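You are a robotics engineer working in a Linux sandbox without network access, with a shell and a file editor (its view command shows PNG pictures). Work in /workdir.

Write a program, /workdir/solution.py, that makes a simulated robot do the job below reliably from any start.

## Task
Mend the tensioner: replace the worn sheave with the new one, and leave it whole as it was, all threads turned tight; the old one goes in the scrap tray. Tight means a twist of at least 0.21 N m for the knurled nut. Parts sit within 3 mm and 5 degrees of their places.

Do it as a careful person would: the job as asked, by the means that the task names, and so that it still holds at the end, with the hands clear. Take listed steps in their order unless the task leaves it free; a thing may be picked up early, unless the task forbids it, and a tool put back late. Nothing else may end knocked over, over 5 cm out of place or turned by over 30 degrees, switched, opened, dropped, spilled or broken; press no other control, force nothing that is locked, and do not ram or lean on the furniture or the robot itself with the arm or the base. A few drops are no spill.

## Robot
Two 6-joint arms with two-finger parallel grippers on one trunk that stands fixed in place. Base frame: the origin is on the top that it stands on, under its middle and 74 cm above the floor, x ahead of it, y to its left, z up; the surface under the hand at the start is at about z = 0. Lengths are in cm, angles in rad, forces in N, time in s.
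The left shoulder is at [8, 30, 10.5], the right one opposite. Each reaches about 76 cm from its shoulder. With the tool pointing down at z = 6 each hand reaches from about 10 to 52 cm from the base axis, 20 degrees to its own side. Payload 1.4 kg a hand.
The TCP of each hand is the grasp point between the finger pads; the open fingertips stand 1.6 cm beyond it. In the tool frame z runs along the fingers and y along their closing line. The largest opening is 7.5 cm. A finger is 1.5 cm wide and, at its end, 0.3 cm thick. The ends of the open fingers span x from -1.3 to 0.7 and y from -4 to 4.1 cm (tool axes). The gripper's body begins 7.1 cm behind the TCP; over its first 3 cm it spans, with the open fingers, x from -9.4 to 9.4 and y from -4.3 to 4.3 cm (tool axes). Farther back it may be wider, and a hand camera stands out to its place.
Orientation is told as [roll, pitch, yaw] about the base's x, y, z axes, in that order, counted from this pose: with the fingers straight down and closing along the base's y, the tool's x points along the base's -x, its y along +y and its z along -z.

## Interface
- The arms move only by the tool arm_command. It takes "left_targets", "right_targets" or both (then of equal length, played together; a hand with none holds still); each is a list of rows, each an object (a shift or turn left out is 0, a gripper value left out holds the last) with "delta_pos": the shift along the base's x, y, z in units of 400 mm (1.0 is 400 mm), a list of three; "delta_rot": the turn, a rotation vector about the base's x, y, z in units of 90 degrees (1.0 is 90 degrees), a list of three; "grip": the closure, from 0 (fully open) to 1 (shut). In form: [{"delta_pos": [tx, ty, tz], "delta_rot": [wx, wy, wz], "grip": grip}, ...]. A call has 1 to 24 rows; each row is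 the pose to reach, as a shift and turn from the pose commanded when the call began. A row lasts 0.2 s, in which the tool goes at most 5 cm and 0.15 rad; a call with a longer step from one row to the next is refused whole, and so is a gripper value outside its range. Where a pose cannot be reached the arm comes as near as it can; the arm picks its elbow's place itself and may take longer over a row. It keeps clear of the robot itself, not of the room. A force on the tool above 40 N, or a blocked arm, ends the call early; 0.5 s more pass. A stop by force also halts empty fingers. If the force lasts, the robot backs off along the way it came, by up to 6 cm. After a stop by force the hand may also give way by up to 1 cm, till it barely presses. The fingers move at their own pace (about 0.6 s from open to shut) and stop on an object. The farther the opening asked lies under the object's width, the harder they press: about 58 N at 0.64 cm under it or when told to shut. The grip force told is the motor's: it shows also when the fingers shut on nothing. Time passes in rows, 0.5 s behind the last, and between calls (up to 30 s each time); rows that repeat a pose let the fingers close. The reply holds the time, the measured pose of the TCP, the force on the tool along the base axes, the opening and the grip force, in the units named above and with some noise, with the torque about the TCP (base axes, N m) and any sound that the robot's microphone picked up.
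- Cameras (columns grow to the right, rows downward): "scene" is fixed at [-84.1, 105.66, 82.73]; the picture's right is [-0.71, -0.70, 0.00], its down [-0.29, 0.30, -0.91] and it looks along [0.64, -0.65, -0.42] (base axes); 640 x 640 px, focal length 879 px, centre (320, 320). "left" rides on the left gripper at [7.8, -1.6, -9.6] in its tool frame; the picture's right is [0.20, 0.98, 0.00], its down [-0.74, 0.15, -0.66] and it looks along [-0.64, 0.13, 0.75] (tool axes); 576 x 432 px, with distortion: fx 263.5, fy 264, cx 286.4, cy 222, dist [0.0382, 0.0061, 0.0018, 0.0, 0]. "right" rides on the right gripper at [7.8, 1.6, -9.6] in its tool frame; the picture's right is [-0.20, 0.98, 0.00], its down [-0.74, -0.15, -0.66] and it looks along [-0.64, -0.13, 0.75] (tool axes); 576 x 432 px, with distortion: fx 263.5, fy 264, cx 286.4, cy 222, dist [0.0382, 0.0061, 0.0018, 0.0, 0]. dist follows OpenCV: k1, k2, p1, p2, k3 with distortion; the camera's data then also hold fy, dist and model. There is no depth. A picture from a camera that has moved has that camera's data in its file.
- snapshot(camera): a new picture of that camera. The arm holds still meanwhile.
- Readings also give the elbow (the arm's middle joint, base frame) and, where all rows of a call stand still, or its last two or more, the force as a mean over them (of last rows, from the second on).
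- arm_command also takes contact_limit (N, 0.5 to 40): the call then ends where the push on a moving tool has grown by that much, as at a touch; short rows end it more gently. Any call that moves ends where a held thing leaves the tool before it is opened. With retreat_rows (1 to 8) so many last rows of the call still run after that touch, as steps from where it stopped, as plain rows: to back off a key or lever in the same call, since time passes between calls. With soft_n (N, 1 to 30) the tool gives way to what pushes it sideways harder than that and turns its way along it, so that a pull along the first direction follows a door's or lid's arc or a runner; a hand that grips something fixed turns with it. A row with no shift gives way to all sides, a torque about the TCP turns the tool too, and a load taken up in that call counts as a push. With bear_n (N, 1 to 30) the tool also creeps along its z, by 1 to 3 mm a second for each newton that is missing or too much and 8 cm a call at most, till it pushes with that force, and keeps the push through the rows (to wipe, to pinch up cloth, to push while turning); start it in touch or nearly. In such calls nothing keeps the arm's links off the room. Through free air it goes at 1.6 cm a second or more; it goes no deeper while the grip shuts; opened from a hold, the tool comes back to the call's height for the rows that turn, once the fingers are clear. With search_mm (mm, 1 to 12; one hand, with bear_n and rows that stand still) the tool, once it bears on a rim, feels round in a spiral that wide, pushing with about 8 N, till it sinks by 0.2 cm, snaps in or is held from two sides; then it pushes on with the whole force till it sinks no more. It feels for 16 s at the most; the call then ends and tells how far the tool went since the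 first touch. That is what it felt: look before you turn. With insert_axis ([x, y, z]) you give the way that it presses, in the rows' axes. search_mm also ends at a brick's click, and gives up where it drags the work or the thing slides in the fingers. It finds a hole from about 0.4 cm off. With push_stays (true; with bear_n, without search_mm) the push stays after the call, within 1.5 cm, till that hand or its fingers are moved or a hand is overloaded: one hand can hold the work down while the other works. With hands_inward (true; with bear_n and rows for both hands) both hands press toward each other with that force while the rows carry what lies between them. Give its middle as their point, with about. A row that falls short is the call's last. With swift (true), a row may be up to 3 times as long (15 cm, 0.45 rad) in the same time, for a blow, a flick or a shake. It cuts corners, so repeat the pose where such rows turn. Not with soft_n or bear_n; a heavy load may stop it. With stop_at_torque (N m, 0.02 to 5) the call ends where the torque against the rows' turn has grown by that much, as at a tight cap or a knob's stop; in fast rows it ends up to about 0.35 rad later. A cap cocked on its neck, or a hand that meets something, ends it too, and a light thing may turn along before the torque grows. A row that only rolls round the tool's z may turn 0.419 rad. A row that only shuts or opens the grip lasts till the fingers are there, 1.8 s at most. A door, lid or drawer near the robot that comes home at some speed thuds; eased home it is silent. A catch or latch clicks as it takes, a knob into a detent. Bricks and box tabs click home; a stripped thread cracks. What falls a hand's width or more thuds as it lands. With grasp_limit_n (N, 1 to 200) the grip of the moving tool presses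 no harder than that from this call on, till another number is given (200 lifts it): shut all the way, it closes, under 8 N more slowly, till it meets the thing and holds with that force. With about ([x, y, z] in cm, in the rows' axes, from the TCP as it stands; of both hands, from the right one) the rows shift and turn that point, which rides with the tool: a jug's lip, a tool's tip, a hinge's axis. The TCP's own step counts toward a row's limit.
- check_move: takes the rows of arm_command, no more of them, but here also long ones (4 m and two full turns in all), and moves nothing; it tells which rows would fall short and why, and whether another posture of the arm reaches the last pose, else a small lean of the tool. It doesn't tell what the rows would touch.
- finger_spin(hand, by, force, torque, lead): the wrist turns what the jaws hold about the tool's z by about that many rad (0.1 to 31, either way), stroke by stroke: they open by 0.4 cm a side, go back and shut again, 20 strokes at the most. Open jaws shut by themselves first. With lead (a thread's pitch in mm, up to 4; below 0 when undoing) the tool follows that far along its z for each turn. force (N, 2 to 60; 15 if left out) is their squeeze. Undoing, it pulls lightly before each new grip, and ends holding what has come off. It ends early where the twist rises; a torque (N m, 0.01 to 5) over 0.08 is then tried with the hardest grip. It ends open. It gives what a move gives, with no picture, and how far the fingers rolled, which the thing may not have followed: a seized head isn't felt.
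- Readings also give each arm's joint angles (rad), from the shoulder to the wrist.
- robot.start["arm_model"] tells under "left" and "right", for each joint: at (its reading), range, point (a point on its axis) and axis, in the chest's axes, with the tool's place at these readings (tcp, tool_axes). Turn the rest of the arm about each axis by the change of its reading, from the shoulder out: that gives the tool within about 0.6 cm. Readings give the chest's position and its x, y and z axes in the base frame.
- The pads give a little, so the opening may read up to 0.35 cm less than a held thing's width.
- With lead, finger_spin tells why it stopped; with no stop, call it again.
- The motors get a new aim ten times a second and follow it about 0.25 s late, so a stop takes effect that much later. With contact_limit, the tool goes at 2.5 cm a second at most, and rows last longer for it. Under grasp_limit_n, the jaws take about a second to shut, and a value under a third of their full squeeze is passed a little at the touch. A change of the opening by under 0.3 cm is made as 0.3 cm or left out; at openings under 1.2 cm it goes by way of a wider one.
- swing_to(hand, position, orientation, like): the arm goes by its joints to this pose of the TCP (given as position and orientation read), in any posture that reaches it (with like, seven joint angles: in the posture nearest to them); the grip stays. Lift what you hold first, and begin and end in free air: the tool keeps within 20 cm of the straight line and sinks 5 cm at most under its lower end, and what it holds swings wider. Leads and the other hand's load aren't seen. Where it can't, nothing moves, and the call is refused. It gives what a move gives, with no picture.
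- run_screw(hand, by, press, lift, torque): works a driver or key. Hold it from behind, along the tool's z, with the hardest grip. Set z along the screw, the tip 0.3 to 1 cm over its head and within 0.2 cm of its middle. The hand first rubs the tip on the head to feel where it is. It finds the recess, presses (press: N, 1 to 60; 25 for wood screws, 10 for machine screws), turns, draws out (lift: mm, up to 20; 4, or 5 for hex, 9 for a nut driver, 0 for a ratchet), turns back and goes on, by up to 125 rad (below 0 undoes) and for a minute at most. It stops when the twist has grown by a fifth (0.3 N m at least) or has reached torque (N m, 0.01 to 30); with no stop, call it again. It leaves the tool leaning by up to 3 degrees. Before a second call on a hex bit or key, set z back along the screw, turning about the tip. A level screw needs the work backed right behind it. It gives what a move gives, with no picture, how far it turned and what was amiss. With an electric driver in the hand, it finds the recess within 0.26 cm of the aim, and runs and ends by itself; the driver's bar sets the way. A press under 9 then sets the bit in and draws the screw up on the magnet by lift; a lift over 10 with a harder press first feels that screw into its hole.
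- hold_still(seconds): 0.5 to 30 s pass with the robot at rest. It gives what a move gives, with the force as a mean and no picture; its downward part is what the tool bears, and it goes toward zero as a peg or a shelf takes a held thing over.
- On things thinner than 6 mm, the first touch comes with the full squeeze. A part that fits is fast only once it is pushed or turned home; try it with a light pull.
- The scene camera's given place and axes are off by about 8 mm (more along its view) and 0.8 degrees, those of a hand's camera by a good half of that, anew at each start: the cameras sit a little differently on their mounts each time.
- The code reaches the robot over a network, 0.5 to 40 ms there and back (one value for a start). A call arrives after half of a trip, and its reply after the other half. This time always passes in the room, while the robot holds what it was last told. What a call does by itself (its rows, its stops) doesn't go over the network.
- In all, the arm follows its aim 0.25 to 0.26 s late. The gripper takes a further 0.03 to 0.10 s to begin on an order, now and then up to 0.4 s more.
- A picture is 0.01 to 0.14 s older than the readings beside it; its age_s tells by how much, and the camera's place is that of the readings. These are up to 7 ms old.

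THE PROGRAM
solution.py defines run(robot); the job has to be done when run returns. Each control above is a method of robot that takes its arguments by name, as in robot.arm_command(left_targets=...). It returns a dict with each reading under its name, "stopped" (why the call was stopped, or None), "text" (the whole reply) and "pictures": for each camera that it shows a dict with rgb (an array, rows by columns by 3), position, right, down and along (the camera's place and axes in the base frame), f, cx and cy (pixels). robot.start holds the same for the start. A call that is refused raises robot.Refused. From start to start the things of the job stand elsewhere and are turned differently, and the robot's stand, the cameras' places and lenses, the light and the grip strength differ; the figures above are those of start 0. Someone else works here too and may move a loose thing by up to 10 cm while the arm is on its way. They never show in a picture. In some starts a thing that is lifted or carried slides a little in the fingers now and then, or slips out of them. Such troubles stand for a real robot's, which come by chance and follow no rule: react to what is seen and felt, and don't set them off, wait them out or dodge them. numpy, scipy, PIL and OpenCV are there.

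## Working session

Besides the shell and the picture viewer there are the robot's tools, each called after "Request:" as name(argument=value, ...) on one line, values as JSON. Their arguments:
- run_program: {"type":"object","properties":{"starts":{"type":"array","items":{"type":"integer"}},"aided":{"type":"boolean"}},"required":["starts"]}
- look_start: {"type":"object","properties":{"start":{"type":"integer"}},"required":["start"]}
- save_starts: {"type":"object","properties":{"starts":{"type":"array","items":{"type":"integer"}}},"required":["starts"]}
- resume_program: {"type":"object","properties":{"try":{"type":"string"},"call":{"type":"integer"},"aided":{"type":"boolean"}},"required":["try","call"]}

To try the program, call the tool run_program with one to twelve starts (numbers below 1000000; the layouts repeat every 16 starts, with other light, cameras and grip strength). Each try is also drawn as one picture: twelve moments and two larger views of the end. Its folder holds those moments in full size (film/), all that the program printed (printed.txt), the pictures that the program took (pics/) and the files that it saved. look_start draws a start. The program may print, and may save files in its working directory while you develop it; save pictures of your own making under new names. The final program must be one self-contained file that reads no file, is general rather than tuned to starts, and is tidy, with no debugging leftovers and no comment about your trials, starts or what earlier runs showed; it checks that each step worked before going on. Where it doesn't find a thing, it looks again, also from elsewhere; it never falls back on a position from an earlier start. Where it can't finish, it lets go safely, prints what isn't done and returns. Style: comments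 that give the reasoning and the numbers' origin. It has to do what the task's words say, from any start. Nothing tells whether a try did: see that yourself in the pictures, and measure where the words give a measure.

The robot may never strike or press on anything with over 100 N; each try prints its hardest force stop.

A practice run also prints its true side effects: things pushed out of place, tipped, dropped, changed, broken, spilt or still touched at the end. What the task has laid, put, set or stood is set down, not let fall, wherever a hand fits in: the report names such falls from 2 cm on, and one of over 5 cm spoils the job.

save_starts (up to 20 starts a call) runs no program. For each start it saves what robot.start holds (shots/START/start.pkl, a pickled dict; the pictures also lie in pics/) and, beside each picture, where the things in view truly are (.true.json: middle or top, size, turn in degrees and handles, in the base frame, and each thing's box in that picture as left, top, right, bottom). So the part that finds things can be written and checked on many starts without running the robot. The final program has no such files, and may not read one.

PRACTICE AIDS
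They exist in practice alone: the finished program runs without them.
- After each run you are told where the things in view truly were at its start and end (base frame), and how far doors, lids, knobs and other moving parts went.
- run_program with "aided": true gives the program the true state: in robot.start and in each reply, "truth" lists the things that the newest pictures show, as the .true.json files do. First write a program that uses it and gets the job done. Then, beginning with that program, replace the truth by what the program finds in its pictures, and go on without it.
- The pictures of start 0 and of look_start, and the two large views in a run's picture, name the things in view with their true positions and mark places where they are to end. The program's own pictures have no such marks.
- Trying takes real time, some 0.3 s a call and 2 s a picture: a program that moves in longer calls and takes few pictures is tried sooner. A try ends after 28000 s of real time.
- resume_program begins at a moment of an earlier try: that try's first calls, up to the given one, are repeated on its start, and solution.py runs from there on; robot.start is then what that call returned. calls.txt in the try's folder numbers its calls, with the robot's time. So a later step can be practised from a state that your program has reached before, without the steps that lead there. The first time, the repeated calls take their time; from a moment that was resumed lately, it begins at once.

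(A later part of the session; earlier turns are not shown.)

Request:
run_program(starts=[41014,41013,41021,41026], aided=true)

```text
start 41014: the program ran to its end; ended at 1112 s after 570 calls; force stops 0; side effects: none; picture: runs/049_start41014/film.png
truly, at the start (base frame, cm): sheave middle [30.5, -4.5, 3.0], turned -90.0 degrees; sheave middle [30.5, -15.5, 3.0], turned -90.0 degrees; sheave middle [30.5, -4.5, 6.3], turned -90.0 degrees; shaft spacer middle [30.5, -4.5, 8.0], turned -90.0 degrees; sheave middle [17.6, 12.3, 1.2], turned 13.0 degrees; shaft spacer middle [30.5, -15.5, 8.0], turned -90.0 degrees; tie bar middle [30.5, -10.0, 9.0], turned -90.0 degrees; knurled nut middle [30.5, -4.5, 10.2], turned -90.0 degrees; knurled nut middle [30.5, -15.5, 10.2], turned -90.0 degrees; worn sheave middle [30.5, -15.5, 6.3], turned -90.0 degrees; scrap top [23.8, -36.6, 0.4], turned -70.0 degrees; scrap tray middle [23.8, -36.6, 1.6], turned -70.0 degrees; tensioner leaflet middle [52.8, -9.0, 13.3], turned -86.0 degrees; sheave grease tin middle [68.0, 35.0, 3.8], turned -131.0 degrees; repair clipboard middle [63.0, -58.0, 0.6], turned -99.0 degrees
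truly, at the end (base frame, cm): sheave middle [30.5, -4.5, 3.0], turned -90.0 degrees; sheave middle [30.5, -15.5, 3.0], turned -90.0 degrees; sheave middle [30.5, -4.5, 6.3], turned -90.0 degrees; shaft spacer middle [30.5, -4.5, 8.0], turned -90.0 degrees; sheave middle [17.6, 12.3, 1.2], turned 13.0 degrees; shaft spacer middle [30.5, -15.5, 8.0], turned -90.0 degrees; tie bar middle [30.5, -10.0, 9.0], turned -90.0 degrees; knurled nut middle [30.5, -4.5, 10.2], turned -90.0 degrees; knurled nut middle [18.5, -6.6, 0.7], turned -97.0 degrees; worn sheave middle [30.5, -15.5, 6.3], turned -90.0 degrees; scrap top [23.8, -36.6, 0.4], turned -70.0 degrees; scrap tray middle [23.8, -36.6, 1.6], turned -70.0 degrees; tensioner leaflet middle [52.8, -9.0, 13.3], turned -86.0 degrees
plate [ 30.23 -10.93] 2.1
recovered 5 of 5

start 41013: the program ran to its end; ended at 1364 s after 603 calls; force stops 0; side effects: none; picture: runs/049_start41013/film.png
truly, at the start (base frame, cm): sheave middle [30.5, 10.5, 3.0], turned -90.0 degrees; sheave middle [30.5, -0.5, 3.0], turned -90.0 degrees; sheave middle [30.5, 10.5, 6.3], turned -90.0 degrees; shaft spacer middle [30.5, 10.5, 8.0], turned -90.0 degrees; sheave middle [25.7, 25.6, 1.2], turned 142.0 degrees; shaft spacer middle [30.5, -0.5, 8.0], turned -90.0 degrees; tie bar middle [30.5, 5.0, 9.0], turned -90.0 degrees; knurled nut middle [30.5, 10.5, 10.2], turned -90.0 degrees; knurled nut middle [30.5, -0.5, 10.2], turned -90.0 degrees; worn sheave middle [30.5, -0.5, 6.3], turned -90.0 degrees; scrap tray middle [23.2, -23.8, 1.6], turned -76.0 degrees; tensioner leaflet middle [54.4, 2.7, 13.3], turned -108.0 degrees; repair clipboard middle [63.0, -43.0, 0.6], turned -99.0 degrees; sheave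 grease tin middle [68.0, 50.0, 3.8], turned -131.0 degrees
truly, at the end (base frame, cm): sheave middle [30.5, 10.5, 3.0], turned -90.0 degrees; sheave middle [30.5, -0.5, 3.0], turned -90.0 degrees; sheave middle [30.5, 10.5, 6.3], turned -90.0 degrees; shaft spacer middle [30.5, 10.5, 8.0], turned -90.0 degrees; sheave middle [25.7, 25.6, 1.2], turned 142.0 degrees; shaft spacer middle [30.5, -0.5, 8.0], turned -90.0 degrees; tie bar middle [30.5, 5.0, 9.0], turned -90.0 degrees; knurled nut middle [30.8, 38.9, 0.7], turned 23.0 degrees; knurled nut middle [30.5, -0.5, 10.2], turned -90.0 degrees; worn sheave middle [30.5, -0.5, 6.3], turned -90.0 degrees; scrap tray middle [23.2, -23.8, 1.6], turned -76.0 degrees; repair clipboard middle [63.0, -43.0, 0.6], turned -99.0 degrees; sheave grease tin middle [68.0, 50.0, 3.8], turned -131.0 degrees
plate [30.57  4.07] 0.5
recovered 5 of 5

start 41021: the program ran to its end; ended at 1109 s after 577 calls; force stops 0; side effects: none; picture: runs/049_start41021/film.png
truly, at the start (base frame, cm): sheave middle [30.5, 15.5, 3.0], turned -90.0 degrees; sheave middle [30.5, 4.5, 3.0], turned -90.0 degrees; sheave middle [30.5, 15.5, 6.3], turned -90.0 degrees; sheave middle [25.9, 34.1, 1.2], turned 127.0 degrees; tie bar middle [30.5, 10.0, 9.0], turned -90.0 degrees; knurled nut middle [30.5, 15.5, 10.2], turned -90.0 degrees; knurled nut middle [30.5, 4.5, 10.2], turned -90.0 degrees; worn sheave middle [30.5, 4.5, 6.3], turned -90.0 degrees; scrap top [36.6, -11.0, 0.4], turned -76.0 degrees; scrap tray middle [36.6, -11.0, 1.6], turned -76.0 degrees; repair clipboard middle [63.0, -38.0, 0.6], turned -99.0 degrees; tensioner leaflet middle [59.8, 8.1, 13.3], turned -85.0 degrees; sheave grease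 tin middle [68.0, 55.0, 3.8], turned -131.0 degrees
truly, at the end (base frame, cm): sheave middle [30.5, 15.5, 3.0], turned -90.0 degrees; sheave middle [30.5, 4.5, 3.0], turned -90.0 degrees; sheave middle [30.5, 15.5, 6.3], turned -90.0 degrees; sheave middle [25.9, 34.1, 1.2], turned 127.0 degrees; tie bar middle [30.5, 10.0, 9.0], turned -90.0 degrees; knurled nut middle [22.6, -8.3, 0.7], turned 68.0 degrees; knurled nut middle [30.5, 4.5, 10.2], turned -90.0 degrees; worn sheave middle [30.5, 4.5, 6.3], turned -90.0 degrees; scrap top [36.6, -11.0, 0.4], turned -76.0 degrees; scrap tray middle [36.6, -11.0, 1.6], turned -76.0 degrees; repair clipboard middle [63.0, -38.0, 0.6], turned -99.0 degrees
plate [30.66  9.93] -2.0
recovered 5 of 5

start 41026: the program ran to its end; ended at 1055 s after 538 calls; force stops 0; side effects: none; picture: runs/049_start41026/film.png
truly, at the start (base frame, cm): sheave middle [30.5, 0.5, 3.0], turned -90.0 degrees; sheave middle [30.5, -10.5, 3.0], turned -90.0 degrees; sheave middle [30.5, 0.5, 6.3], turned -90.0 degrees; shaft spacer middle [30.5, 0.5, 8.0], turned -90.0 degrees; sheave middle [9.3, 12.9, 1.2], turned -123.0 degrees; shaft spacer middle [30.5, -10.5, 8.0], turned -90.0 degrees; tie bar middle [30.5, -5.0, 9.0], turned -90.0 degrees; knurled nut middle [30.5, 0.5, 10.2], turned -90.0 degrees; knurled nut middle [30.5, -10.5, 10.2], turned -90.0 degrees; worn sheave middle [30.5, -10.5, 6.3], turned -90.0 degrees; scrap top [22.5, -33.6, 0.4], turned -107.0 degrees; scrap tray middle [22.5, -33.6, 1.6], turned -107.0 degrees; sheave grease tin middle [68.0, 40.0, 3.8], turned -131.0 degrees; tensioner leaflet middle [63.3, 7.9, 13.3], turned -90.0 degrees; repair clipboard middle [63.0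, -53.0, 0.6], turned -99.0 degrees
truly, at the end (base frame, cm): sheave middle [30.5, 0.5, 3.0], turned -90.0 degrees; sheave middle [30.5, -10.5, 3.0], turned -90.0 degrees; shaft spacer middle [30.5, -10.5, 4.7], turned -90.0 degrees; sheave middle [30.5, 0.5, 6.3], turned -90.0 degrees; shaft spacer middle [30.5, 0.5, 8.0], turned -90.0 degrees; sheave middle [9.3, 12.9, 1.2], turned -123.0 degrees; shaft spacer middle [30.5, -10.5, 8.0], turned -90.0 degrees; tie bar middle [30.5, -5.0, 9.0], turned -90.0 degrees; knurled nut middle [30.5, 0.5, 10.2], turned -90.0 degrees; knurled nut middle [0.0, 8.5, 0.7], turned -120.0 degrees; worn sheave middle [30.5, -10.5, 6.3], turned -90.0 degrees; scrap top [22.5, -33.6, 0.4], turned -107.0 degrees; scrap tray middle [22.5, -33.6, 1.6], turned -107.0 degrees; repair clipboard middle [63.0, -53.0, 0.6], turned -99.0 degrees
plate [30.73 -5.2 ] 0.4
recovered 4 of 5
```

```bash
cd /workdir; ls; ls src dev; wc -l src/*; cat dev/final.py; tail -n 40 runs/049_start41026/log.txt 2>/dev/null
```

```text
dev
pics
runs
shots
solution.py
src
start0
dev:
after.sh
anch.py
anch2.py
anch3.py
anch4.py
base.py
bias.py
cal1.pkl
cal1.py
cal2.pkl
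cal2.py
cal3.pkl
cal3.py
cal4.py
ctx.sh
dbg.py
dist.py
drops.py
ed.py
ends.py
err1.py
err2.py
ev.sh
ev1.py
ev2.py
ev3.py
ev4.py
exp4.py
exp5.py
explore1.py
explore2.py
explore3.py
final.py
kin.py
last.sh
main.py
mast.py
mastpush.py
mk.sh
mkx.sh
mont.py
off.py
paint.py
pairs.py
probe.py
probe_ev.py
r1.py
r2.py
reachmap.py
reachmap2.py
redo.py
respot.py
rough.py
solution_v6.py
solution_v8.py
src_old
src_v2
src_v3
src_v4
src_v5
src_v6
src_v7
src_v8
sum.sh
tightcheck.py
tri.py
vis0.py
zoom.py

src:
0_doc.txt
a_geometry.py
b_vision.py
c_shapes.py
d_arm.py
e_bench.py
f_job.py
   11 src/0_doc.txt
  107 src/a_geometry.py
  349 src/b_vision.py
  126 src/c_shapes.py
  242 src/d_arm.py
  228 src/e_bench.py
  605 src/f_job.py
 1668 total
import re,sys
P='/workdir/src/'
parts=[open(P+n).read().strip('\n') for n in ('a_geometry.py','b_vision.py','c_shapes.py','d_arm.py','e_bench.py','f_job.py')]
s=open(P+'0_doc.txt').read()+'\n\n\n'.join(parts)+'\n'
s=''.join(l for l in s.splitlines(True) if not l.lstrip().startswith('DBG.'))
old='''        self.steps(steps)

    def steps(self, steps):
'''
assert old in s
s=s.replace(old,'')
assert 'DBG' not in s
compile(s,'s','exec')
open(sys.argv[1] if len(sys.argv)>1 else '/workdir/solution.py','w').write(s)
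print(len(s.splitlines()),'lines, longest',max(map(len,s.splitlines())))
  spot right nut [ 29.29 -65.     6.46] -> [ 29.27 -64.99   7.37] yaw -1 tilt 17 10/18
  spot right nut [ 28.51 -64.51   7.09] -> [ 28.74 -64.44   7.59] yaw -49 tilt 89 11/22
  spot right nut [ 28.51 -65.49   7.09] -> [ 28.22 -65.49   7.39] yaw 54 tilt 90 8/12
  spot right nut [ 29.   -65.69   7.09] -> [ 29.09 -65.65   7.45] yaw 179 tilt 93 11/22
  spot right nut [ 16.5  -15.5   10.38] -> [ 16.68 -15.5   10.8 ] yaw 180 tilt 170 11/19
  spot right nut [ 17.   -25.79   9.06] -> [ 16.66 -25.92   9.81] yaw 0 tilt 29 6/9
   [524] t=1033.7 l pos [0.53 8.93 4.29] spin -1 lag [ 0.13 -0.07  2.36] [-0.1  0.2 -0. ] F [-0.5 -0.4  0.7] w 4.4 0.0   ["left hand out of reach, approached as far as the arm can: row 1 (row 1: the arm would meet the robot's body; short by 0.6 cm and 0.0 rad)"]
!!! Trying again: the left arm stopped: out of reach.
   [525] t=1035.1 l pos [0.42 8.85 6.08] spin -1 lag [-0.3  -0.17 -7.65] [-0.4  0.  -0.2] F [ 0.9 -1.1 -2.4] w 4.4 0.0   ["left hand out of reach, approached as far as the arm can: row 2 (row 2: the arm would meet the robot's body; short by 0.9 cm and 0.0 rad)"]
!!! Trying again: the left arm stopped: out of reach.
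!!! Trying again: no hand can get at the right nut.
   [526] t=1045.7 l pos [0.43 8.85 6.14] spin -1 lag [-0.17 -0.1  -7.59] [-0.1  0.  -0. ] F [ 0.6  1.1 -1.3] w 4.4 0.2   ["left hand out of reach, approached as far as the arm can: row 1 (row 1: the arm would meet the robot's body; short by 1.2 cm and 0.0 rad)"]
!!! Trying again: the left arm stopped: out of reach.
   [527] t=1046.4 l pos [0.42 8.85 6.14] spin -1 lag [-0.19 -0.1  -7.59] [-0.2  0.1  0. ] F [ 0.6 -0.2 -1.9] w 4.4 0.1   ["left hand out of reach, approached as far as the arm can: row 1 (row 1: the arm would meet the robot's body; short by 1.3 cm and 0.0 rad)"]
!!! Trying again: the left arm stopped: out of reach.
   [528] t=1047.1 l pos [0.42 8.85 6.15] spin -1 lag [-0.18 -0.1  -7.58] [-0.1  0.  -0. ] F [ 0.7  0.5 -0.6] w 4.4 0.1   ["left hand out of reach, approached as far as the arm can: row 1 (row 1: the arm would meet the robot's body; short by 1.3 cm and 0.0 rad)"]
!!! Trying again: the left arm stopped: out of reach.
   [529] t=1047.8 l pos [0.42 8.85 6.15] spin -1 lag [-0.18 -0.1  -7.58] [-0.1  0.  -0. ] F [ 0.6 -0.6 -1. ] w 4.4 0.0   ["left hand out of reach, approached as far as the arm can: row 1 (row 1: the arm would meet the robot's body; short by 1.2 cm and 0.0 rad)"]
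!!! Trying again: the left arm stopped: out of reach.
   [530] t=1048.5 l pos [0.42 8.85 6.15] spin -1 lag [-0.18 -0.1  -7.58] [-0.1  0.  -0. ] F [ 0.  -0.4 -0.8] w 4.4 0.0   ["left hand out of reach, approached as far as the arm can: row 1 (row 1: the arm would meet the robot's body; short by 1.2 cm and 0.0 rad)"]
!!! Trying again: the left arm stopped: out of reach.
   [531] t=1049.3 l pos [0.42 8.84 6.15] spin -1 lag [-0.18 -0.11 -7.58] [-0.1  0.  -0. ] F [ 0.5 -0.9 -0.5] w 4.4 0.0   ["left hand out of reach, approached as far as the arm can: row 1 (row 1: the arm would meet the robot's body; short by 1.2 cm and 0.0 rad)"]
!!! Trying again: the left arm stopped: out of reach.
   [532] t=1050.0 l pos [0.42 8.84 6.16] spin -1 lag [-0.18 -0.1  -7.57] [-0.1  0.  -0. ] F [ 0.6 -1.3 -0.4] w 4.4 0.1   ["left hand out of reach, approached as far as the arm can: row 1 (row 1: the arm would meet the robot's body; short by 1.3 cm and 0.0 rad)"]
!!! Trying again: the left arm stopped: out of reach.
   [533] t=1050.7 l pos [0.42 8.84 6.16] spin -1 lag [-0.18 -0.1  -7.57] [-0.1  0.  -0. ] F [ 0.4 -0.5 -1.9] w 4.4 0.1   ["left hand out of reach, approached as far as the arm can: row 1 (row 1: the arm would meet the robot's body; short by 1.2 cm and 0.0 rad)"]
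!!! Trying again: the left arm stopped: out of reach.
   [534] t=1051.4 l pos [0.42 8.84 6.16] spin -1 lag [-0.18 -0.1  -7.57] [-0.1  0.  -0. ] F [ 1.2  0.2 -2.3] w 4.4 0.1   ["left hand out of reach, approached as far as the arm can: row 1 (row 1: the arm would meet the robot's body; short by 1.2 cm and 0.0 rad)"]
!!! Trying again: the left arm stopped: out of reach.
   [535] t=1052.2 l pos [0.42 8.84 6.16] spin -1 lag [-0.18 -0.1  -7.57] [-0.1  0.  -0. ] F [-0.1 -0.1 -1.7] w 4.4 0.1   ["left hand out of reach, approached as far as the arm can: row 1 (row 1: the arm would meet the robot's body; short by 1.3 cm and 0.0 rad)"]
!!! Trying again: the left arm stopped: out of reach.
   [536] t=1052.9 l pos [0.42 8.84 6.17] spin -1 lag [-0.18 -0.1  -7.56] [-0.1  0.  -0. ] F [ 0.1 -0.2 -1.6] w 4.4 0.1   ["left hand out of reach, approached as far as the arm can: row 1 (row 1: the arm would meet the robot's body; short by 1.3 cm and 0.0 rad)"]
!!! Trying again: the left arm stopped: out of reach.
   [537] t=1053.6 l pos [0.42 8.84 6.17] spin -1 lag [-0.18 -0.1  -7.56] [-0.1  0.  -0. ] F [ 1.   0.2 -1.5] w 4.4 0.1   ["left hand out of reach, approached as far as the arm can: row 1 (row 1: the arm would meet the robot's body; short by 1.2 cm and 0.0 rad)"]
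!!! Trying again: the left arm stopped: out of reach.
   [538] t=1054.3 l pos [0.42 8.84 6.17] spin -1 lag [-0.18 -0.1  -7.56] [-0.1  0.  -0. ] F [ 0.7 -0.8 -1.5] w 4.4 0.1   ["left hand out of reach, approached as far as the arm can: row 1 (row 1: the arm would meet the robot's body; short by 1.3 cm and 0.0 rad)"]
!!! Trying again: the left arm stopped: out of reach.
!!! Given up it did not work to x
   [539] t=1055.0 l pos [0.42 8.84 6.17] spin -1 lag [-0.18 -0.1  -7.56] [-0.1  0.  -0. ] F [ 0.3  0.2 -1.7] w 4.4 0.1   ["left hand out of reach, approached as far as the arm can: row 1 (row 1: the arm would meet the robot's body; short by 1.2 cm and 0.0 rad)"]
END real 1131 cpu 362
```

```bash
cd /workdir; cat src/0_doc.txt src/a_geometry.py src/d_arm.py
```

```text
"""Replaces the worn sheave of the tensioner.

The two nuts, the tie bar and whatever else lies over the worn sheave are taken off and laid on the
bench. The worn sheave goes into the scrap tray and the new one onto its seat; then all is put back
in the reverse order, and the nuts are tightened to a measured twist.

The motors tell the hands' poses only to some degrees, while the bores leave a millimetre. So every
picture is fitted with drawings of the parts, which gives the true pose of the hand, of what it holds
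and of what lies about. Each move is checked that way; one that went wrong is planned anew from what
is then seen. Lengths are in cm, angles in rad.
"""
from contextlib import suppress
from functools import cached_property, lru_cache
from itertools import product

import cv2
import numpy as np
from scipy.linalg import block_diag
from scipy.spatial import ConvexHull
from scipy.spatial.transform import Rotation

# ---------------------------------------------------------------- poses (4 x 4, cm and rad)
DEG = np.pi / 180
UP = np.array([0., 0., 1.])
DOWN = np.diag([-1., 1., -1.])      # the tool's axes at orientation [0, 0, 0]


def frame(R=np.eye(3), p=(0, 0, 0)):
    T = np.eye(4)
    T[:3, :3], T[:3, 3] = R, p
    return T


def inv(T):
    return frame(T[:3, :3].T, -T[:3, :3].T @ T[:3, 3])


def apply(T, points):
    return np.asarray(points) @ T[:3, :3].T + T[:3, 3]


def turn(vector):
    return Rotation.from_rotvec(vector).as_matrix()


def rotvec(R):
    return Rotation.from_matrix(R).as_rotvec()


def twist(x):
    return frame(turn(x[3:]), x[:3])


def untwist(T):
    return np.r_[T[:3, 3], rotvec(T[:3, :3])]


def at(x, y, z=0., yaw=0.):
    return frame(turn([0, 0, yaw]), (x, y, z))


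def gap(A, B):
    """Shift and turn, in base axes, that take pose A to pose B."""
    return np.r_[B[:3, 3] - A[:3, 3], rotvec(B[:3, :3] @ A[:3, :3].T)]


def apart(A, B, lever=10):
    """How far two poses differ, with a turn counted as at the end of a lever."""
    return norm(gap(A, B) * np.repeat([1, lever], 3))


def moved(T, x):
    """Pose T shifted by x[:3] and turned about its own origin by x[3:], in base axes."""
    return frame(turn(x[3:]) @ T[:3, :3], T[:3, 3] + x[:3])


def between(A, B, shift, angle):
    """Poses from after A up to B, no farther apart than a shift and an angle."""
    x = gap(A, B)
    n = int(max(norm(x[:3]) / shift, norm(x[3:]) / angle)) + 1
    return [moved(A, x * k / n) for k in range(1, n + 1)]


def raised(T, dz):
    return at(0, 0, dz) @ T


def yaw_of(T):
    return np.arctan2(-T[0, 1], T[1, 1])


def at_height(pose, z):
    return raised(pose, z - pose[2, 3])


def upright(pose):
    return at(*pose[:3, 3], yaw_of(pose))


def tilt_of(pose):
    return np.arccos(np.clip(pose[2, 2], -1, 1))


def facing(pose, yaw):
    """The pose turned about its own z until its y is as near as it gets to that of a yaw."""
    z = pose[:3, 2]
    x = np.cross([-np.sin(yaw), np.cos(yaw), 0], z)
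    return frame(np.c_[x / norm(x), np.cross(z, x) / norm(x), z], pose[:3, 3])


def wrap(angle, period=2 * np.pi):
    return (angle + period / 2) % period - period / 2


def norm(v):
    return float(np.linalg.norm(v))


# ---------------------------------------------------------------- an arm
JOINTS = [0, 1, 3, 4, 5, 6]     # the third reading is no joint of these arms
# The hand is not where the motors say. The error is taken as linear in 24 faults, here with their
# likely sizes: each joint's offset and scale, and a shift and turn of the tool and of the arm's foot.
FAULTS = np.repeat([.035, .015, .2, .01, .7, .02], [6, 6, 3, 3, 3, 3])
PLAY = np.repeat([.08, .004], 3)        # what these leave unexplained from one picture to the next
CROSS_Z = 12.2      # things travel at this height: the nuts' tops (10.9), the arm's sag (0.6) and 0.7 to spare
SWEEP = 72 * DEG    # within this heading an arm stays 15 cm off the mast, and its hand can turn freely
MOTOR = 4.7         # the wrist's motor is a block of twice this size


class Mishap(Exception):
    """Something went otherwise than planned; the part in hand is tried again."""


class Arm:
    """Poses are true ones, except `read` and `aim`, which are as the motors tell and take them."""

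    def __init__(self, robot, name):
        self.robot, self.name, self.inward = robot, name, -1 if name == 'left' else 1
        start = robot.start
        model, chest = start['arm_model'][name], np.array(start['chest position'])
        self.home, self.limits = np.array(model['at'])[JOINTS], np.array(model['range'])[JOINTS]
        self.points, self.axes = np.array(model['point'])[JOINTS] + chest, np.array(model['axis'])[JOINTS]
        self.axes /= np.linalg.norm(self.axes, axis=1)[:, None]
        self.tool = frame(Rotation.from_matrix(np.array(model['tool_axes']).T).as_matrix(), model['tcp'] + chest)
        self.foot = self.points[0, :2]
        self.faults, self.fault_doubt, self.residue = np.zeros(len(FAULTS)), np.diag(FAULTS ** 2), np.zeros(6)
        self.held, self.resting, self.barred = None, False, []
        self.note(start)
        self.aim = self.read
        self.view = View(start['pictures'][name])
        self.told_mount = self.mount = inv(self.read) @ self.view.pose
        self.mount_share = 0
        self.fit_mount()

    def note(self, reply):
        n = self.name
        self.read = frame(Rotation.from_euler('xyz', reply[n + '_orientation']).as_matrix() @ DOWN, reply[n + '_position'])
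        self.joints = np.array(reply[n + '_joint angles'])[JOINTS]
        self.opening, self.torque = reply[n + '_grip_width'], reply[n + '_ft_torque'][2]

    def snapshot(self):
        self.view = View(self.robot.snapshot(camera=self.name)['pictures'][self.name])
        self.read, self.residue = self.view.pose @ inv(self.told_mount), np.zeros(6)

    def hand_bodies(self):
        return [Body(solid, np.eye(4), carried=True, used=False) for solid in hand_solids(round(self.opening, 1))]

    def fit_mount(self):
        """Finds where the camera really sits from how it sees the fingers; the clearest picture counts."""
        tips, rest = hand_solids(self.opening)
        bodies = [Body(tips, np.eye(4)), Body(rest, np.eye(4), used=False)]
        doubt = np.diag(np.repeat([.5, .003], 3) ** 2)
        mount, _ = fit(self.view, self.told_mount, doubt, np.eye(4), bodies, (45, 30, 15, 6, 3, 2))
        if share(bodies) > self.mount_share:
            self.mount, self.mount_share = mount, share(bodies)

    # -- kinematics
    def forward(self, q):
        """The tool's pose at these joint angles, and its Jacobian."""
        T, columns = np.eye(4), []
        for point, axis, R in zip(self.points, self.axes, turn(self.axes * (q - self.home)[:, None])):
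            columns.append((apply(T, point), T[:3, :3] @ axis))
            T = T @ frame(R, point - R @ point)
        T = T @ self.tool
        point, axis = np.array(columns).transpose(1, 0, 2)
        return T, np.c_[np.cross(axis, T[:3, 3] - point), axis].T

    def solve(self, T):
        """Joint angles for a pose, by damped least squares; None if there are none."""
        scale = np.repeat([1, 20], 3)       # a turn counts as at the end of a 20 cm hand
        q = self.home.copy()
        q[0], q[5] = self.heading(T[:, 3]) * self.axes[0, 2], self.spin(T) * self.axes[5, 2]
        for _ in range(20):
            now, J = self.forward(q)
            miss, J = gap(now, T) * scale, J * scale[:, None]
            if norm(miss) < 0.02:
                return q
            step = np.linalg.solve(J.T @ J + 0.5 * np.eye(6), J.T @ miss)
            q += step * min(1, 0.4 / abs(step).max())
        return None

    def reaches(self, T):
        """Whether a pose leaves every joint 0.04 rad for corrections."""
        q = self.solve(self.as_read(T)) if 7 < self.radius(T[:, 3]) < 55 else None
        return q is not None and np.minimum(q - self.limits[:, 0], self.limits[:, 1] - q).min() > 0.04

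    def radius(self, point):
        return norm(point[:2] - self.foot)

    def heading(self, point):
        return np.arctan2(*(point[:2] - self.foot)[::-1])

    def spin(self, T):
        return wrap(yaw_of(T) - self.heading(T[:, 3]))

    def wrist(self, T):
        """The middle of the wrist's motor at a pose: by the arm's model 3.9 cm off the hand's axis, away from the foot."""
        hub = apply(T, (-4.4, 0, -16.6))
        outward = np.cross(T[:3, 2], turn(self.heading(hub) * UP)[:, 1])
        return hub + 3.9 * outward / norm(outward)

    def ahead(self, T):
        """A pose swung about the foot until its heading is within SWEEP."""
        heading = self.heading(T[:, 3])
        return at(*self.foot, 0, np.clip(heading, -SWEEP, SWEEP) - heading) @ at(*-self.foot) @ T

    def clears_robot(self, read, opening):
        """Whether the hand is clear of the robot at a pose as read, for that is what the robot goes by."""
        return (ROBOT.distance(apply(read, hand_skin(opening))).min() > 0.5
                and ROBOT.distance(self.wrist(read)[None])[0] > MOTOR + 0.5)

    def gets_to(self, T, lift, opening):
        """Whether the hand can swing over a pose and come down to it, the last `lift` cm without turning."""
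        low = self.as_read(T)
        if not (self.clears_robot(low, opening) and self.reaches(T) and self.reaches(raised(T, lift))):
            return False
        top = self.as_read(self.aloft(T))
        return all(self.clears_robot(P, opening) for P in between(low, top, 2.5, 1) + [*self.path(top, self.ahead(top))])

    def lowest(self, T):
        """The height of the lowest point of the hand and of what it holds, at a pose."""
        points = [hand_skin(0)] + ([apply(self.held.pose, self.held.kind.solid.skin)] if self.held else [])
        return apply(T, np.concatenate(points))[:, 2].min()

    def over(self, T, z):
        """A pose moved up or down until that lowest point is at a height."""
        return raised(T, z - self.lowest(T))

    def aloft(self, T):
        """The pose over T in which all that the hand bears is at CROSS_Z. The joints reach less up
        there, so it may have to swing toward an outward lean."""
        easy = at(0, 0, 0, self.heading(T[:, 3])) @ frame(turn([0, -24 * DEG, 0]) @ turn(self.spin(T) * UP) @ DOWN)
        swing = gap(T, easy) * (0, 0, 0, 1, 1, 1)
        poses = [self.over(moved(T, s * swing), CROSS_Z) for s in np.linspace(0, 1, 9)]
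        return next(filter(self.reaches, poses), poses[0])

    def outlook(self, heading, radius):
        """A pose from which the camera sees the bench, with the fingers 2.5 cm above all on it."""
        return at(*self.foot, 0, heading) @ frame(turn([0, -6 * DEG, 0]) @ DOWN, (radius, 0, 15))

    # -- the error of the readings, learnt from the pictures by a Kalman filter
    def levers(self, q):
        """How each fault shifts and turns the tool."""
        T, J = self.forward(q)
        foot = np.eye(6)
        foot[:3, 3:] = np.cross(np.eye(3), T[:3, 3] - np.r_[self.foot, 0]).T
        return np.hstack([J, J * (q - self.home), np.kron(np.eye(2), T[:3, :3]), foot])

    def error(self, q):
        return self.levers(q) @ self.faults + self.residue

    @property
    def pose(self):
        return moved(self.read, self.error(self.joints))

    @property
    def doubt(self):
        A = self.levers(self.joints)
        return A @ self.fault_doubt @ A.T + np.diag(PLAY ** 2)

    def learn(self, pose, doubt):
        """Takes in the pose and covariance that a fit has made of `self.pose` and `self.doubt`."""
        A, error, before = self.levers(self.joints), gap(self.read, pose), self.doubt
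        gain = self.fault_doubt @ A.T @ np.linalg.inv(before)
        self.faults = self.faults + gain @ (error - A @ self.faults)
        self.fault_doubt = self.fault_doubt - gain @ (before - doubt) @ gain.T
        self.residue = error - A @ self.faults

    def as_read(self, T):
        q = self.solve(moved(T, -self.error(self.joints)))
        return moved(T, -self.error(self.joints if q is None else q))

    # -- moves
    def send(self, aims, opening=None, **options):
        """Plays aims as rows. Tells whether they ran out; only a stop that was asked for is no mishap."""
        grip = {} if opening is None else {'grip': float(np.clip(1 - opening / 7.5, 0, 1))}
        angle = 0.4 if 'swift' in options else 0.145        # just under what a row may turn
        aims = [T for a, b in zip([self.aim] + aims, aims) for T in between(a, b, 4.5, angle)]
        for i in range(0, len(aims), 24):
            steps = [gap(self.aim, T) for T in aims[i:i + 24]]
            rows = [{'delta_pos': (x[:3] / 40).tolist(), 'delta_rot': (x[3:] / (90 * DEG)).tolist(), **grip} for x in steps]
            try:
                reply = self.robot.arm_command(**{self.name + '_targets': rows}, **options)
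            except self.robot.Refused as refusal:
                raise Mishap(f'a move was refused: {refusal}')
            self.note(reply)
            trouble = reply['stopped'] or ('out of reach' if 'out of reach' in reply['text'] else None)
            self.aim = self.read if trouble else aims[i:i + 24][-1]
            DBG.sent(self, reply, aims[i:i + 24][-1], options)
            if trouble and 'stop_at_torque' in options and 'torque' in trouble:
                return False
            if reply['stopped'] or trouble and apart(self.read, aims[i:i + 24][-1]) > 1:
                raise Mishap(f'the {self.name} arm stopped: {trouble}')
        return True

    def line(self, aim, step=1.5):
        """Goes straight to an aim, `step` cm a row at most."""
        self.send(between(self.aim, aim, step, 0.1) + [aim])

    def go(self, T, step=1.5):
        self.line(self.as_read(T), step)

    def steer(self, T, step=0.7):
        """Moves the aim by what the hand is off a pose, but never over 1.2 cm (12 N) beyond it."""
        goal = self.as_read(T)
        beyond = gap(self.read, self.aim)
        beyond[:3] *= min(1, 1.2 / (norm(beyond[:3]) + 1e-9))
        self.line(moved(goal, beyond), step)

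    def off(self, T):
        """How far the hand is from a pose; a turn counts as at the end of the tie bar's 5.5 cm."""
        x = gap(self.pose, T)
        return max(norm(x[:2]), abs(x[2]) / 1.2, POST_Y * norm(x[3:]))

    def path(self, a, b):
        """Poses from after a up to b: straight, but no nearer to the arm's foot than the nearer end is."""
        # Lean and spin are blended as seen from the foot, for so the poses between two that it reaches are reached too.
        headings, spins = np.array([(self.heading(P[:, 3]), self.spin(P)) for P in (a, b)]).T
        leans = [at(0, 0, 0, -heading) @ frame(P[:3, :3] @ DOWN) @ at(0, 0, 0, -spin)
                 for P, heading, spin in zip((a, b), headings, spins)]
        least = min(self.radius(a[:, 3]), self.radius(b[:, 3]))
        n = int(max(norm(gap(a, b)[:3]) / 2.2, (np.ptp(headings + spins) + norm(gap(*leans))) / 0.11) + 0.99)
        for s in np.linspace(0, 1, n + 1)[1:]:
            p = (1 - s) * a[:3, 3] + s * b[:3, 3]
            p[:2] = self.foot + (p[:2] - self.foot) * max(1, least / self.radius(p))
            spin = at(0, 0, 0, (1 - s) * spins[0] + s * spins[1])
            yield at(*p, self.heading(p)) @ moved(leans[0], s * gap(*leans)) @ spin @ frame(DOWN)

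    def cross(self, T, opening=None):
        """Goes to a far pose. Out at the sides, beside the mast, the arm only swings about its foot."""
        a, b = self.aim, self.as_read(T)
        ends = [a, self.ahead(a), self.ahead(b), b]
        self.send([P for leg in zip(ends, ends[1:]) for P in self.path(*leg)] + [b], opening)
        # In free air the lag should vanish. What stays of it is sag, or a stop that has shifted the robot's aim.
        self.aim = moved(self.aim, gap(self.aim, self.read) / 2)

    def grip(self, opening):
        self.send([self.aim], opening)
```

```bash
cd /workdir; cat src/e_bench.py
```

```text
# ---------------------------------------------------------------- what is on the bench
# How far a thing may be off its last known pose (cm and rad, own axes).
LYING = np.array([.5, .5, .001, .0001, .0001, .1])
TUMBLED = np.array([.5, .5, .5, .15, .15, .15])
SEATED = np.array([.07, .07, .02, .002, .002, .005])    # the bores leave 0.11 cm
ON_POST = np.array([.05, .05, .3, .002, .002, .005])
IN_HAND = np.array([.12, .02, .2, .01, .03, .01])       # the pads fix y, but let it slide and swing
FINE, WIDE = (8, 4, 2, 2), (24, 14, 8, 4, 2, 2)         # px within which edges are sought, round by round


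class Thing:
    """`pose` is in the base frame, in the tool's while the thing is held, and None while it is missing.
    A `mounted` thing is on the tensioner, so that the hand's pose can be taken from it. A `fallen` one
    may lie any way up, and on top of other things."""

    def __init__(self, name, kind, seat=None):
        self.name, self.kind, self.seat = name, kind, seat
        self.pose, self.mounted, self.last = seat, seat is not None, None
        self.seen = self.fallen = False

    @property
    def loose(self):
        return TUMBLED if self.fallen else LYING

    def body(self, pose, held, spread):
        if spread is not None and self.kind.round:      # a fit can't tell how a round thing is turned
            spread = np.r_[spread[:5], 1e-5]
        return Body(self.kind.solid, pose, held, spread)

    def lose(self, where, fallen=False):
        self.pose, self.mounted, self.last = None, False, where
        self.fallen |= fallen and self.kind is not TRAY


class Bench:
    """Keeps track of the things and of the hands by fitting their drawings to the hand cameras' pictures."""

    def __init__(self):
        self.new, self.tray = Thing('new sheave', SHEAVE), Thing('scrap tray', TRAY)
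        self.things = []
        DBG.bench = self
        self.bare = np.zeros(GROUND.shape[:2], bool)

    def assemble(self, pose):
        self.plate, self.bar = Thing('plate', PLATE, pose), Thing('tie bar', BAR, pose @ at(0, 0, BAR_Z, 90 * DEG))
        self.nuts, self.stacks = [], []
        for side, y in (('right', -POST_Y), ('left', POST_Y)):
            self.nuts.append(Thing(f'{side} nut', NUT, pose @ at(0, y, NUT_Z)))
            self.stacks.append([Thing(f'{side} {name}', kind, pose @ at(0, y, z)) for name, kind, z in zip(
                ('lower sheave', 'lower spacer', 'upper sheave', 'upper spacer'), (SHEAVE, SPACER) * 2, STACK_Z)])
        self.things = [self.plate, self.bar, self.new, self.tray] + self.nuts + self.stacks[0] + self.stacks[1]

    def bodies(self, arm, gauged=()):
        """All known things as bodies. Loose ones may have been moved, and `gauged` ones may sit at another height."""
        def spread(t):
            if t.mounted:
                return None if t is self.plate else ON_POST if t in gauged else SEATED
            return IN_HAND if t is arm.held else t.loose

        return {t: t.body(t.pose, t is arm.held, spread(t)) for t in self.things if t.pose is not None}

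    def known(self, arm):
        """The known things and the robot, as the camera has them."""
        bodies = [*self.bodies(arm).values(), *arm.hand_bodies(), Body(ROBOT, np.eye(4))]
        return [b.in_camera(arm.pose, arm.mount) for b in bodies]

    def register(self, arm, free, doubt, rough):
        """Fits the arm's picture. Gives the hand's pose, its covariance and the bodies."""
        bodies = self.bodies(arm, free)
        everything, start = [*bodies.values(), *arm.hand_bodies()], None
        if rough:
            fixed = [i for i, t in enumerate(bodies) if t.mounted]
            R = rough_turn(arm.view, Edges(arm.view, self.known(arm), fixed, pitch=8))
            start = arm.pose @ arm.mount @ frame(R) @ inv(arm.mount)
        return *fit(arm.view, arm.pose, doubt, arm.mount, everything, WIDE if rough else FINE, start), bodies

    def look(self, arm, *free):
        """Takes a picture and updates the hand, what it holds and the `free` things, marking each as seen or not."""
        arm.snapshot()
        doubt = arm.doubt
        unsure = np.trace(doubt[3:, 3:]) > (1.2 * DEG) ** 2     # over 5 px: too far for the fine search
        for rough in (unsure, True):
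            pose, left, bodies = self.register(arm, free, doubt, rough)
            fixed = [b for t, b in bodies.items() if t.mounted]
            agrees = share(fixed) > 0.55 or sum(b.expected - b.matched for b in fixed) < 60     # one edge in shade
            if agrees:
                break
            arm.fault_doubt = arm.fault_doubt + np.diag((0.2 * FAULTS) ** 2)
            doubt = arm.doubt
        DBG.look(arm, pose, left, bodies, free)
        if not agrees:
            raise Mishap('the tensioner does not look as expected')
        arm.learn(pose, left)
        for t, b in bodies.items():
            t.seen = share([b]) > t.kind.proof
            if t is arm.held:
                self.follow(arm, t, b)
            elif t.mounted:
                if t.seen and t in free:
                    t.pose = at_height(t.pose, b.pose[2, 3])
            elif b.expected > max(15, 0.4 * self.whole(arm, t.kind, t.pose)):       # else it is hidden or far
                if t.seen:
                    t.pose = b.pose
                if share([b]) < t.kind.proof + 0.2 or t.fallen and t in free:       # another pose may fit better
                    t.lose(t.pose)
                    self.spot(arm, t, b if t.seen else None)
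        for t in self.things:
            if t.pose is None and t not in bodies:
                self.spot(arm, t)

    def whole(self, arm, kind, pose):
        """About how many edge points a thing would show if nothing hid it."""
        return kind.girth * arm.view.focal[0] / (PITCH * norm(pose[:3, 3] - (arm.pose @ arm.mount)[:3, 3]))

    def fit_alone(self, arm, thing, pose, spread):
        """Fits one thing from a rough pose, with the hand and all else fixed."""
        body = thing.body(pose, thing is arm.held, spread)
        others = [Body(b.solid, b.pose, b.carried, used=False) for t, b in self.bodies(arm).items() if t is not thing]
        fit(arm.view, arm.pose, np.eye(6) * 1e-8, arm.mount, [body] + others + arm.hand_bodies(), WIDE[1:])
        DBG.spot(arm, thing, pose, body)
        return body

    def follow(self, arm, thing, body):
        """Updates the held part. If it fits badly, it may have slid or swung farther than a fine fit follows."""
        if body.matched < 0.65 * body.expected - 5:
            starts = [at(x, 0, z) @ thing.pose @ frame(turn([0, swing, 0]))
                      for x, z, swing in product((-.4, .4), (0, .6), (-.2, .2))]
            other = max((self.fit_alone(arm, thing, pose, 4 * IN_HAND) for pose in starts), key=lambda b: b.matched)
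            if share([other]) > max(0.6, share([body]) + 0.15):
                body = other
        thing.seen = share([body]) > thing.kind.proof
        if thing.seen and body.matched > 20:        # fewer points don't tell its distance
            thing.pose = body.pose

    def spot_tensioner(self, arm):
        """Fits the tensioner to a new picture: where the other hand saw it, or round anything like its
        red bar. Gives the hand's position in the tensioner's frame."""
        arm.snapshot()
        hand = [b.in_camera(arm.pose, arm.mount) for b in arm.hand_bodies()]
        before = [self.plate.pose] if self.things else []
        yaw = yaw_of(before[0]) if before else 0     # its two ends are alike
        guesses = [at(*bar[:2, 3], 0, yaw + wrap(yaw_of(bar) - 90 * DEG - yaw, np.pi))
                   for bar in sightings(arm.view, arm.pose @ arm.mount, hand, BAR, BAR_Z)]
        for guess in before + guesses:
            self.assemble(guess)
            pose, _, bodies = self.register(arm, (), np.diag(np.repeat([2, .08], 3) ** 2), True)
            DBG.look(arm, pose, _, bodies, ())
            # The leaflet's flat drawings match under half of the edges.
            if share(bodies.values()) > 0.6 and sum(b.matched for b in bodies.values()) > 100:
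                self.assemble(at_height(upright(arm.pose @ inv(pose) @ guess), 0))
                return (inv(guess) @ pose)[:2, 3]
        self.things = []
        for pose in before:
            self.assemble(pose)
        return None

    def anchor(self, seen, read):
        """Places the tensioner by the two hands' positions, which the motors tell far better than their angles."""
        yaw = np.arctan2(*(read[1] - read[0])[::-1]) - np.arctan2(*(seen[1] - seen[0])[::-1])
        self.assemble(at(*np.mean(read, 0), 0, yaw) @ at(*-np.mean(seen, 0)))

    def brownness(self, arm, sheaves):
        """For each sheave, how many of its edge points are brown, less those that are yellow."""
        order = list(self.bodies(arm))
        edges = Edges(arm.view, self.known(arm), [order.index(t) for t in sheaves])
        inside = edges.uv - 3 * edges.normal
        vote = arm.view.shows(BROWN, inside, YELLOW) - arm.view.shows(YELLOW, inside, BROWN)
        return np.array([vote[edges.body == order.index(t)].sum() for t in sheaves])

    def note_bare(self, arm):
        uv, expected = level(arm.view, arm.pose @ arm.mount, self.known(arm), 0)
        self.bare |= (expected == TABLE) & (arm.view.shows(TABLE, uv, GREY) > 0.5)

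    def spot(self, arm, thing, body=None):
        """Seeks a missing thing in the arm's picture, unless a doubtful fit, `body`, remains the best."""
        kind, found = thing.kind, [] if body is None else [body]
        # The leaflet's drawings and the clipboard's brown edge can pass for a part, above all for one that may lie
        # any way up. So the search keeps before them, or where a thing that stood there may have been moved to.
        last = np.eye(4) if thing.last is None else thing.last
        within = GROUND[..., 0] - kind.radius < self.plate.pose[0, 3] + LEAFLET
        if not thing.fallen:
            within |= np.linalg.norm(GROUND - last[:2, 3], axis=-1) < 12
        for z in LEVELS if thing.fallen else [0]:
            for place in sightings(arm.view, arm.pose @ arm.mount, self.known(arm), kind, z, within):
                for tumble in kind.tumbles if thing.fallen else [np.eye(4)]:
                    other = self.fit_alone(arm, thing, place @ tumble, 2 * thing.loose)
                    # A mere glimpse of the outline proves nothing, and one picture tells the height within 0.8 cm.
                    glimpse = min(0.4, kind.proof + 0.05) * self.whole(arm, kind, other.pose)
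                    if (other.matched > glimpse and share([other]) > kind.proof + 0.1
                            and self.hover(thing, other.pose) < 0.8 and self.stands_out(arm, other)):
                        found.append(other)

        def merit(b):
            """Seen from one side, two lies may fit alike. Then the likelier is taken: one that is flat
            or on the rim, the same as before, and neither in the air nor in the bench."""
            steady = not 0.1 < abs(b.pose[2, 2]) < 0.98
            as_before = norm(gap(last, kind.twin(b.pose, last))[3:]) < 20 * DEG
            fitting = (b.matched - (b.expected - b.matched) / 2) / self.whole(arm, kind, b.pose)
            return fitting + 0.06 * steady + 0.1 * as_before - 0.2 * self.hover(thing, b.pose)

        thing.seen = bool(found)
        if found:
            thing.pose = kind.twin(max(found, key=merit).pose, last)

    def stands_out(self, arm, body):
        """Whether a body's outline has the due colours on both sides. For a real part over 0.3 of it has;
        for a drawing on the leaflet, which has other drawn parts round it, next to none."""
        edges = Edges(arm.view, [body.in_camera(arm.pose, arm.mount)] + self.known(arm), [0])
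        inside = arm.view.shows(edges.inner, edges.uv - 3 * edges.normal, edges.outer)
        outside = arm.view.shows(edges.outer, edges.uv + 3 * edges.normal, edges.inner)
        return inside @ outside > 0.25 * (len(edges.uv) + 5)

    def hover(self, thing, pose):
        """How far a fallen thing at this pose would be from lying on something."""
        skin = apply(pose, thing.kind.solid.skin)
        return abs(min(skin[:, 2].min(), self.clearance(skin, thing).min())) if thing.fallen else 0

    def clearance(self, points, but):
        """How near each point is to the known things, but for one."""
        return np.min([t.kind.solid.distance(apply(inv(t.pose), points))
                       for t in self.things if t.pose is not None and t is not but], 0)

    def is_bare(self, kind, pose):
        """Whether a thing would have 1.5 cm of free bench round it."""
        under = kind.margin(apply(inv(pose), np.c_[GROUND.reshape(-1, 2), np.zeros(self.bare.size)])[:, :2]) < 1.5
        return self.bare.ravel()[under].mean() > 0.97
```

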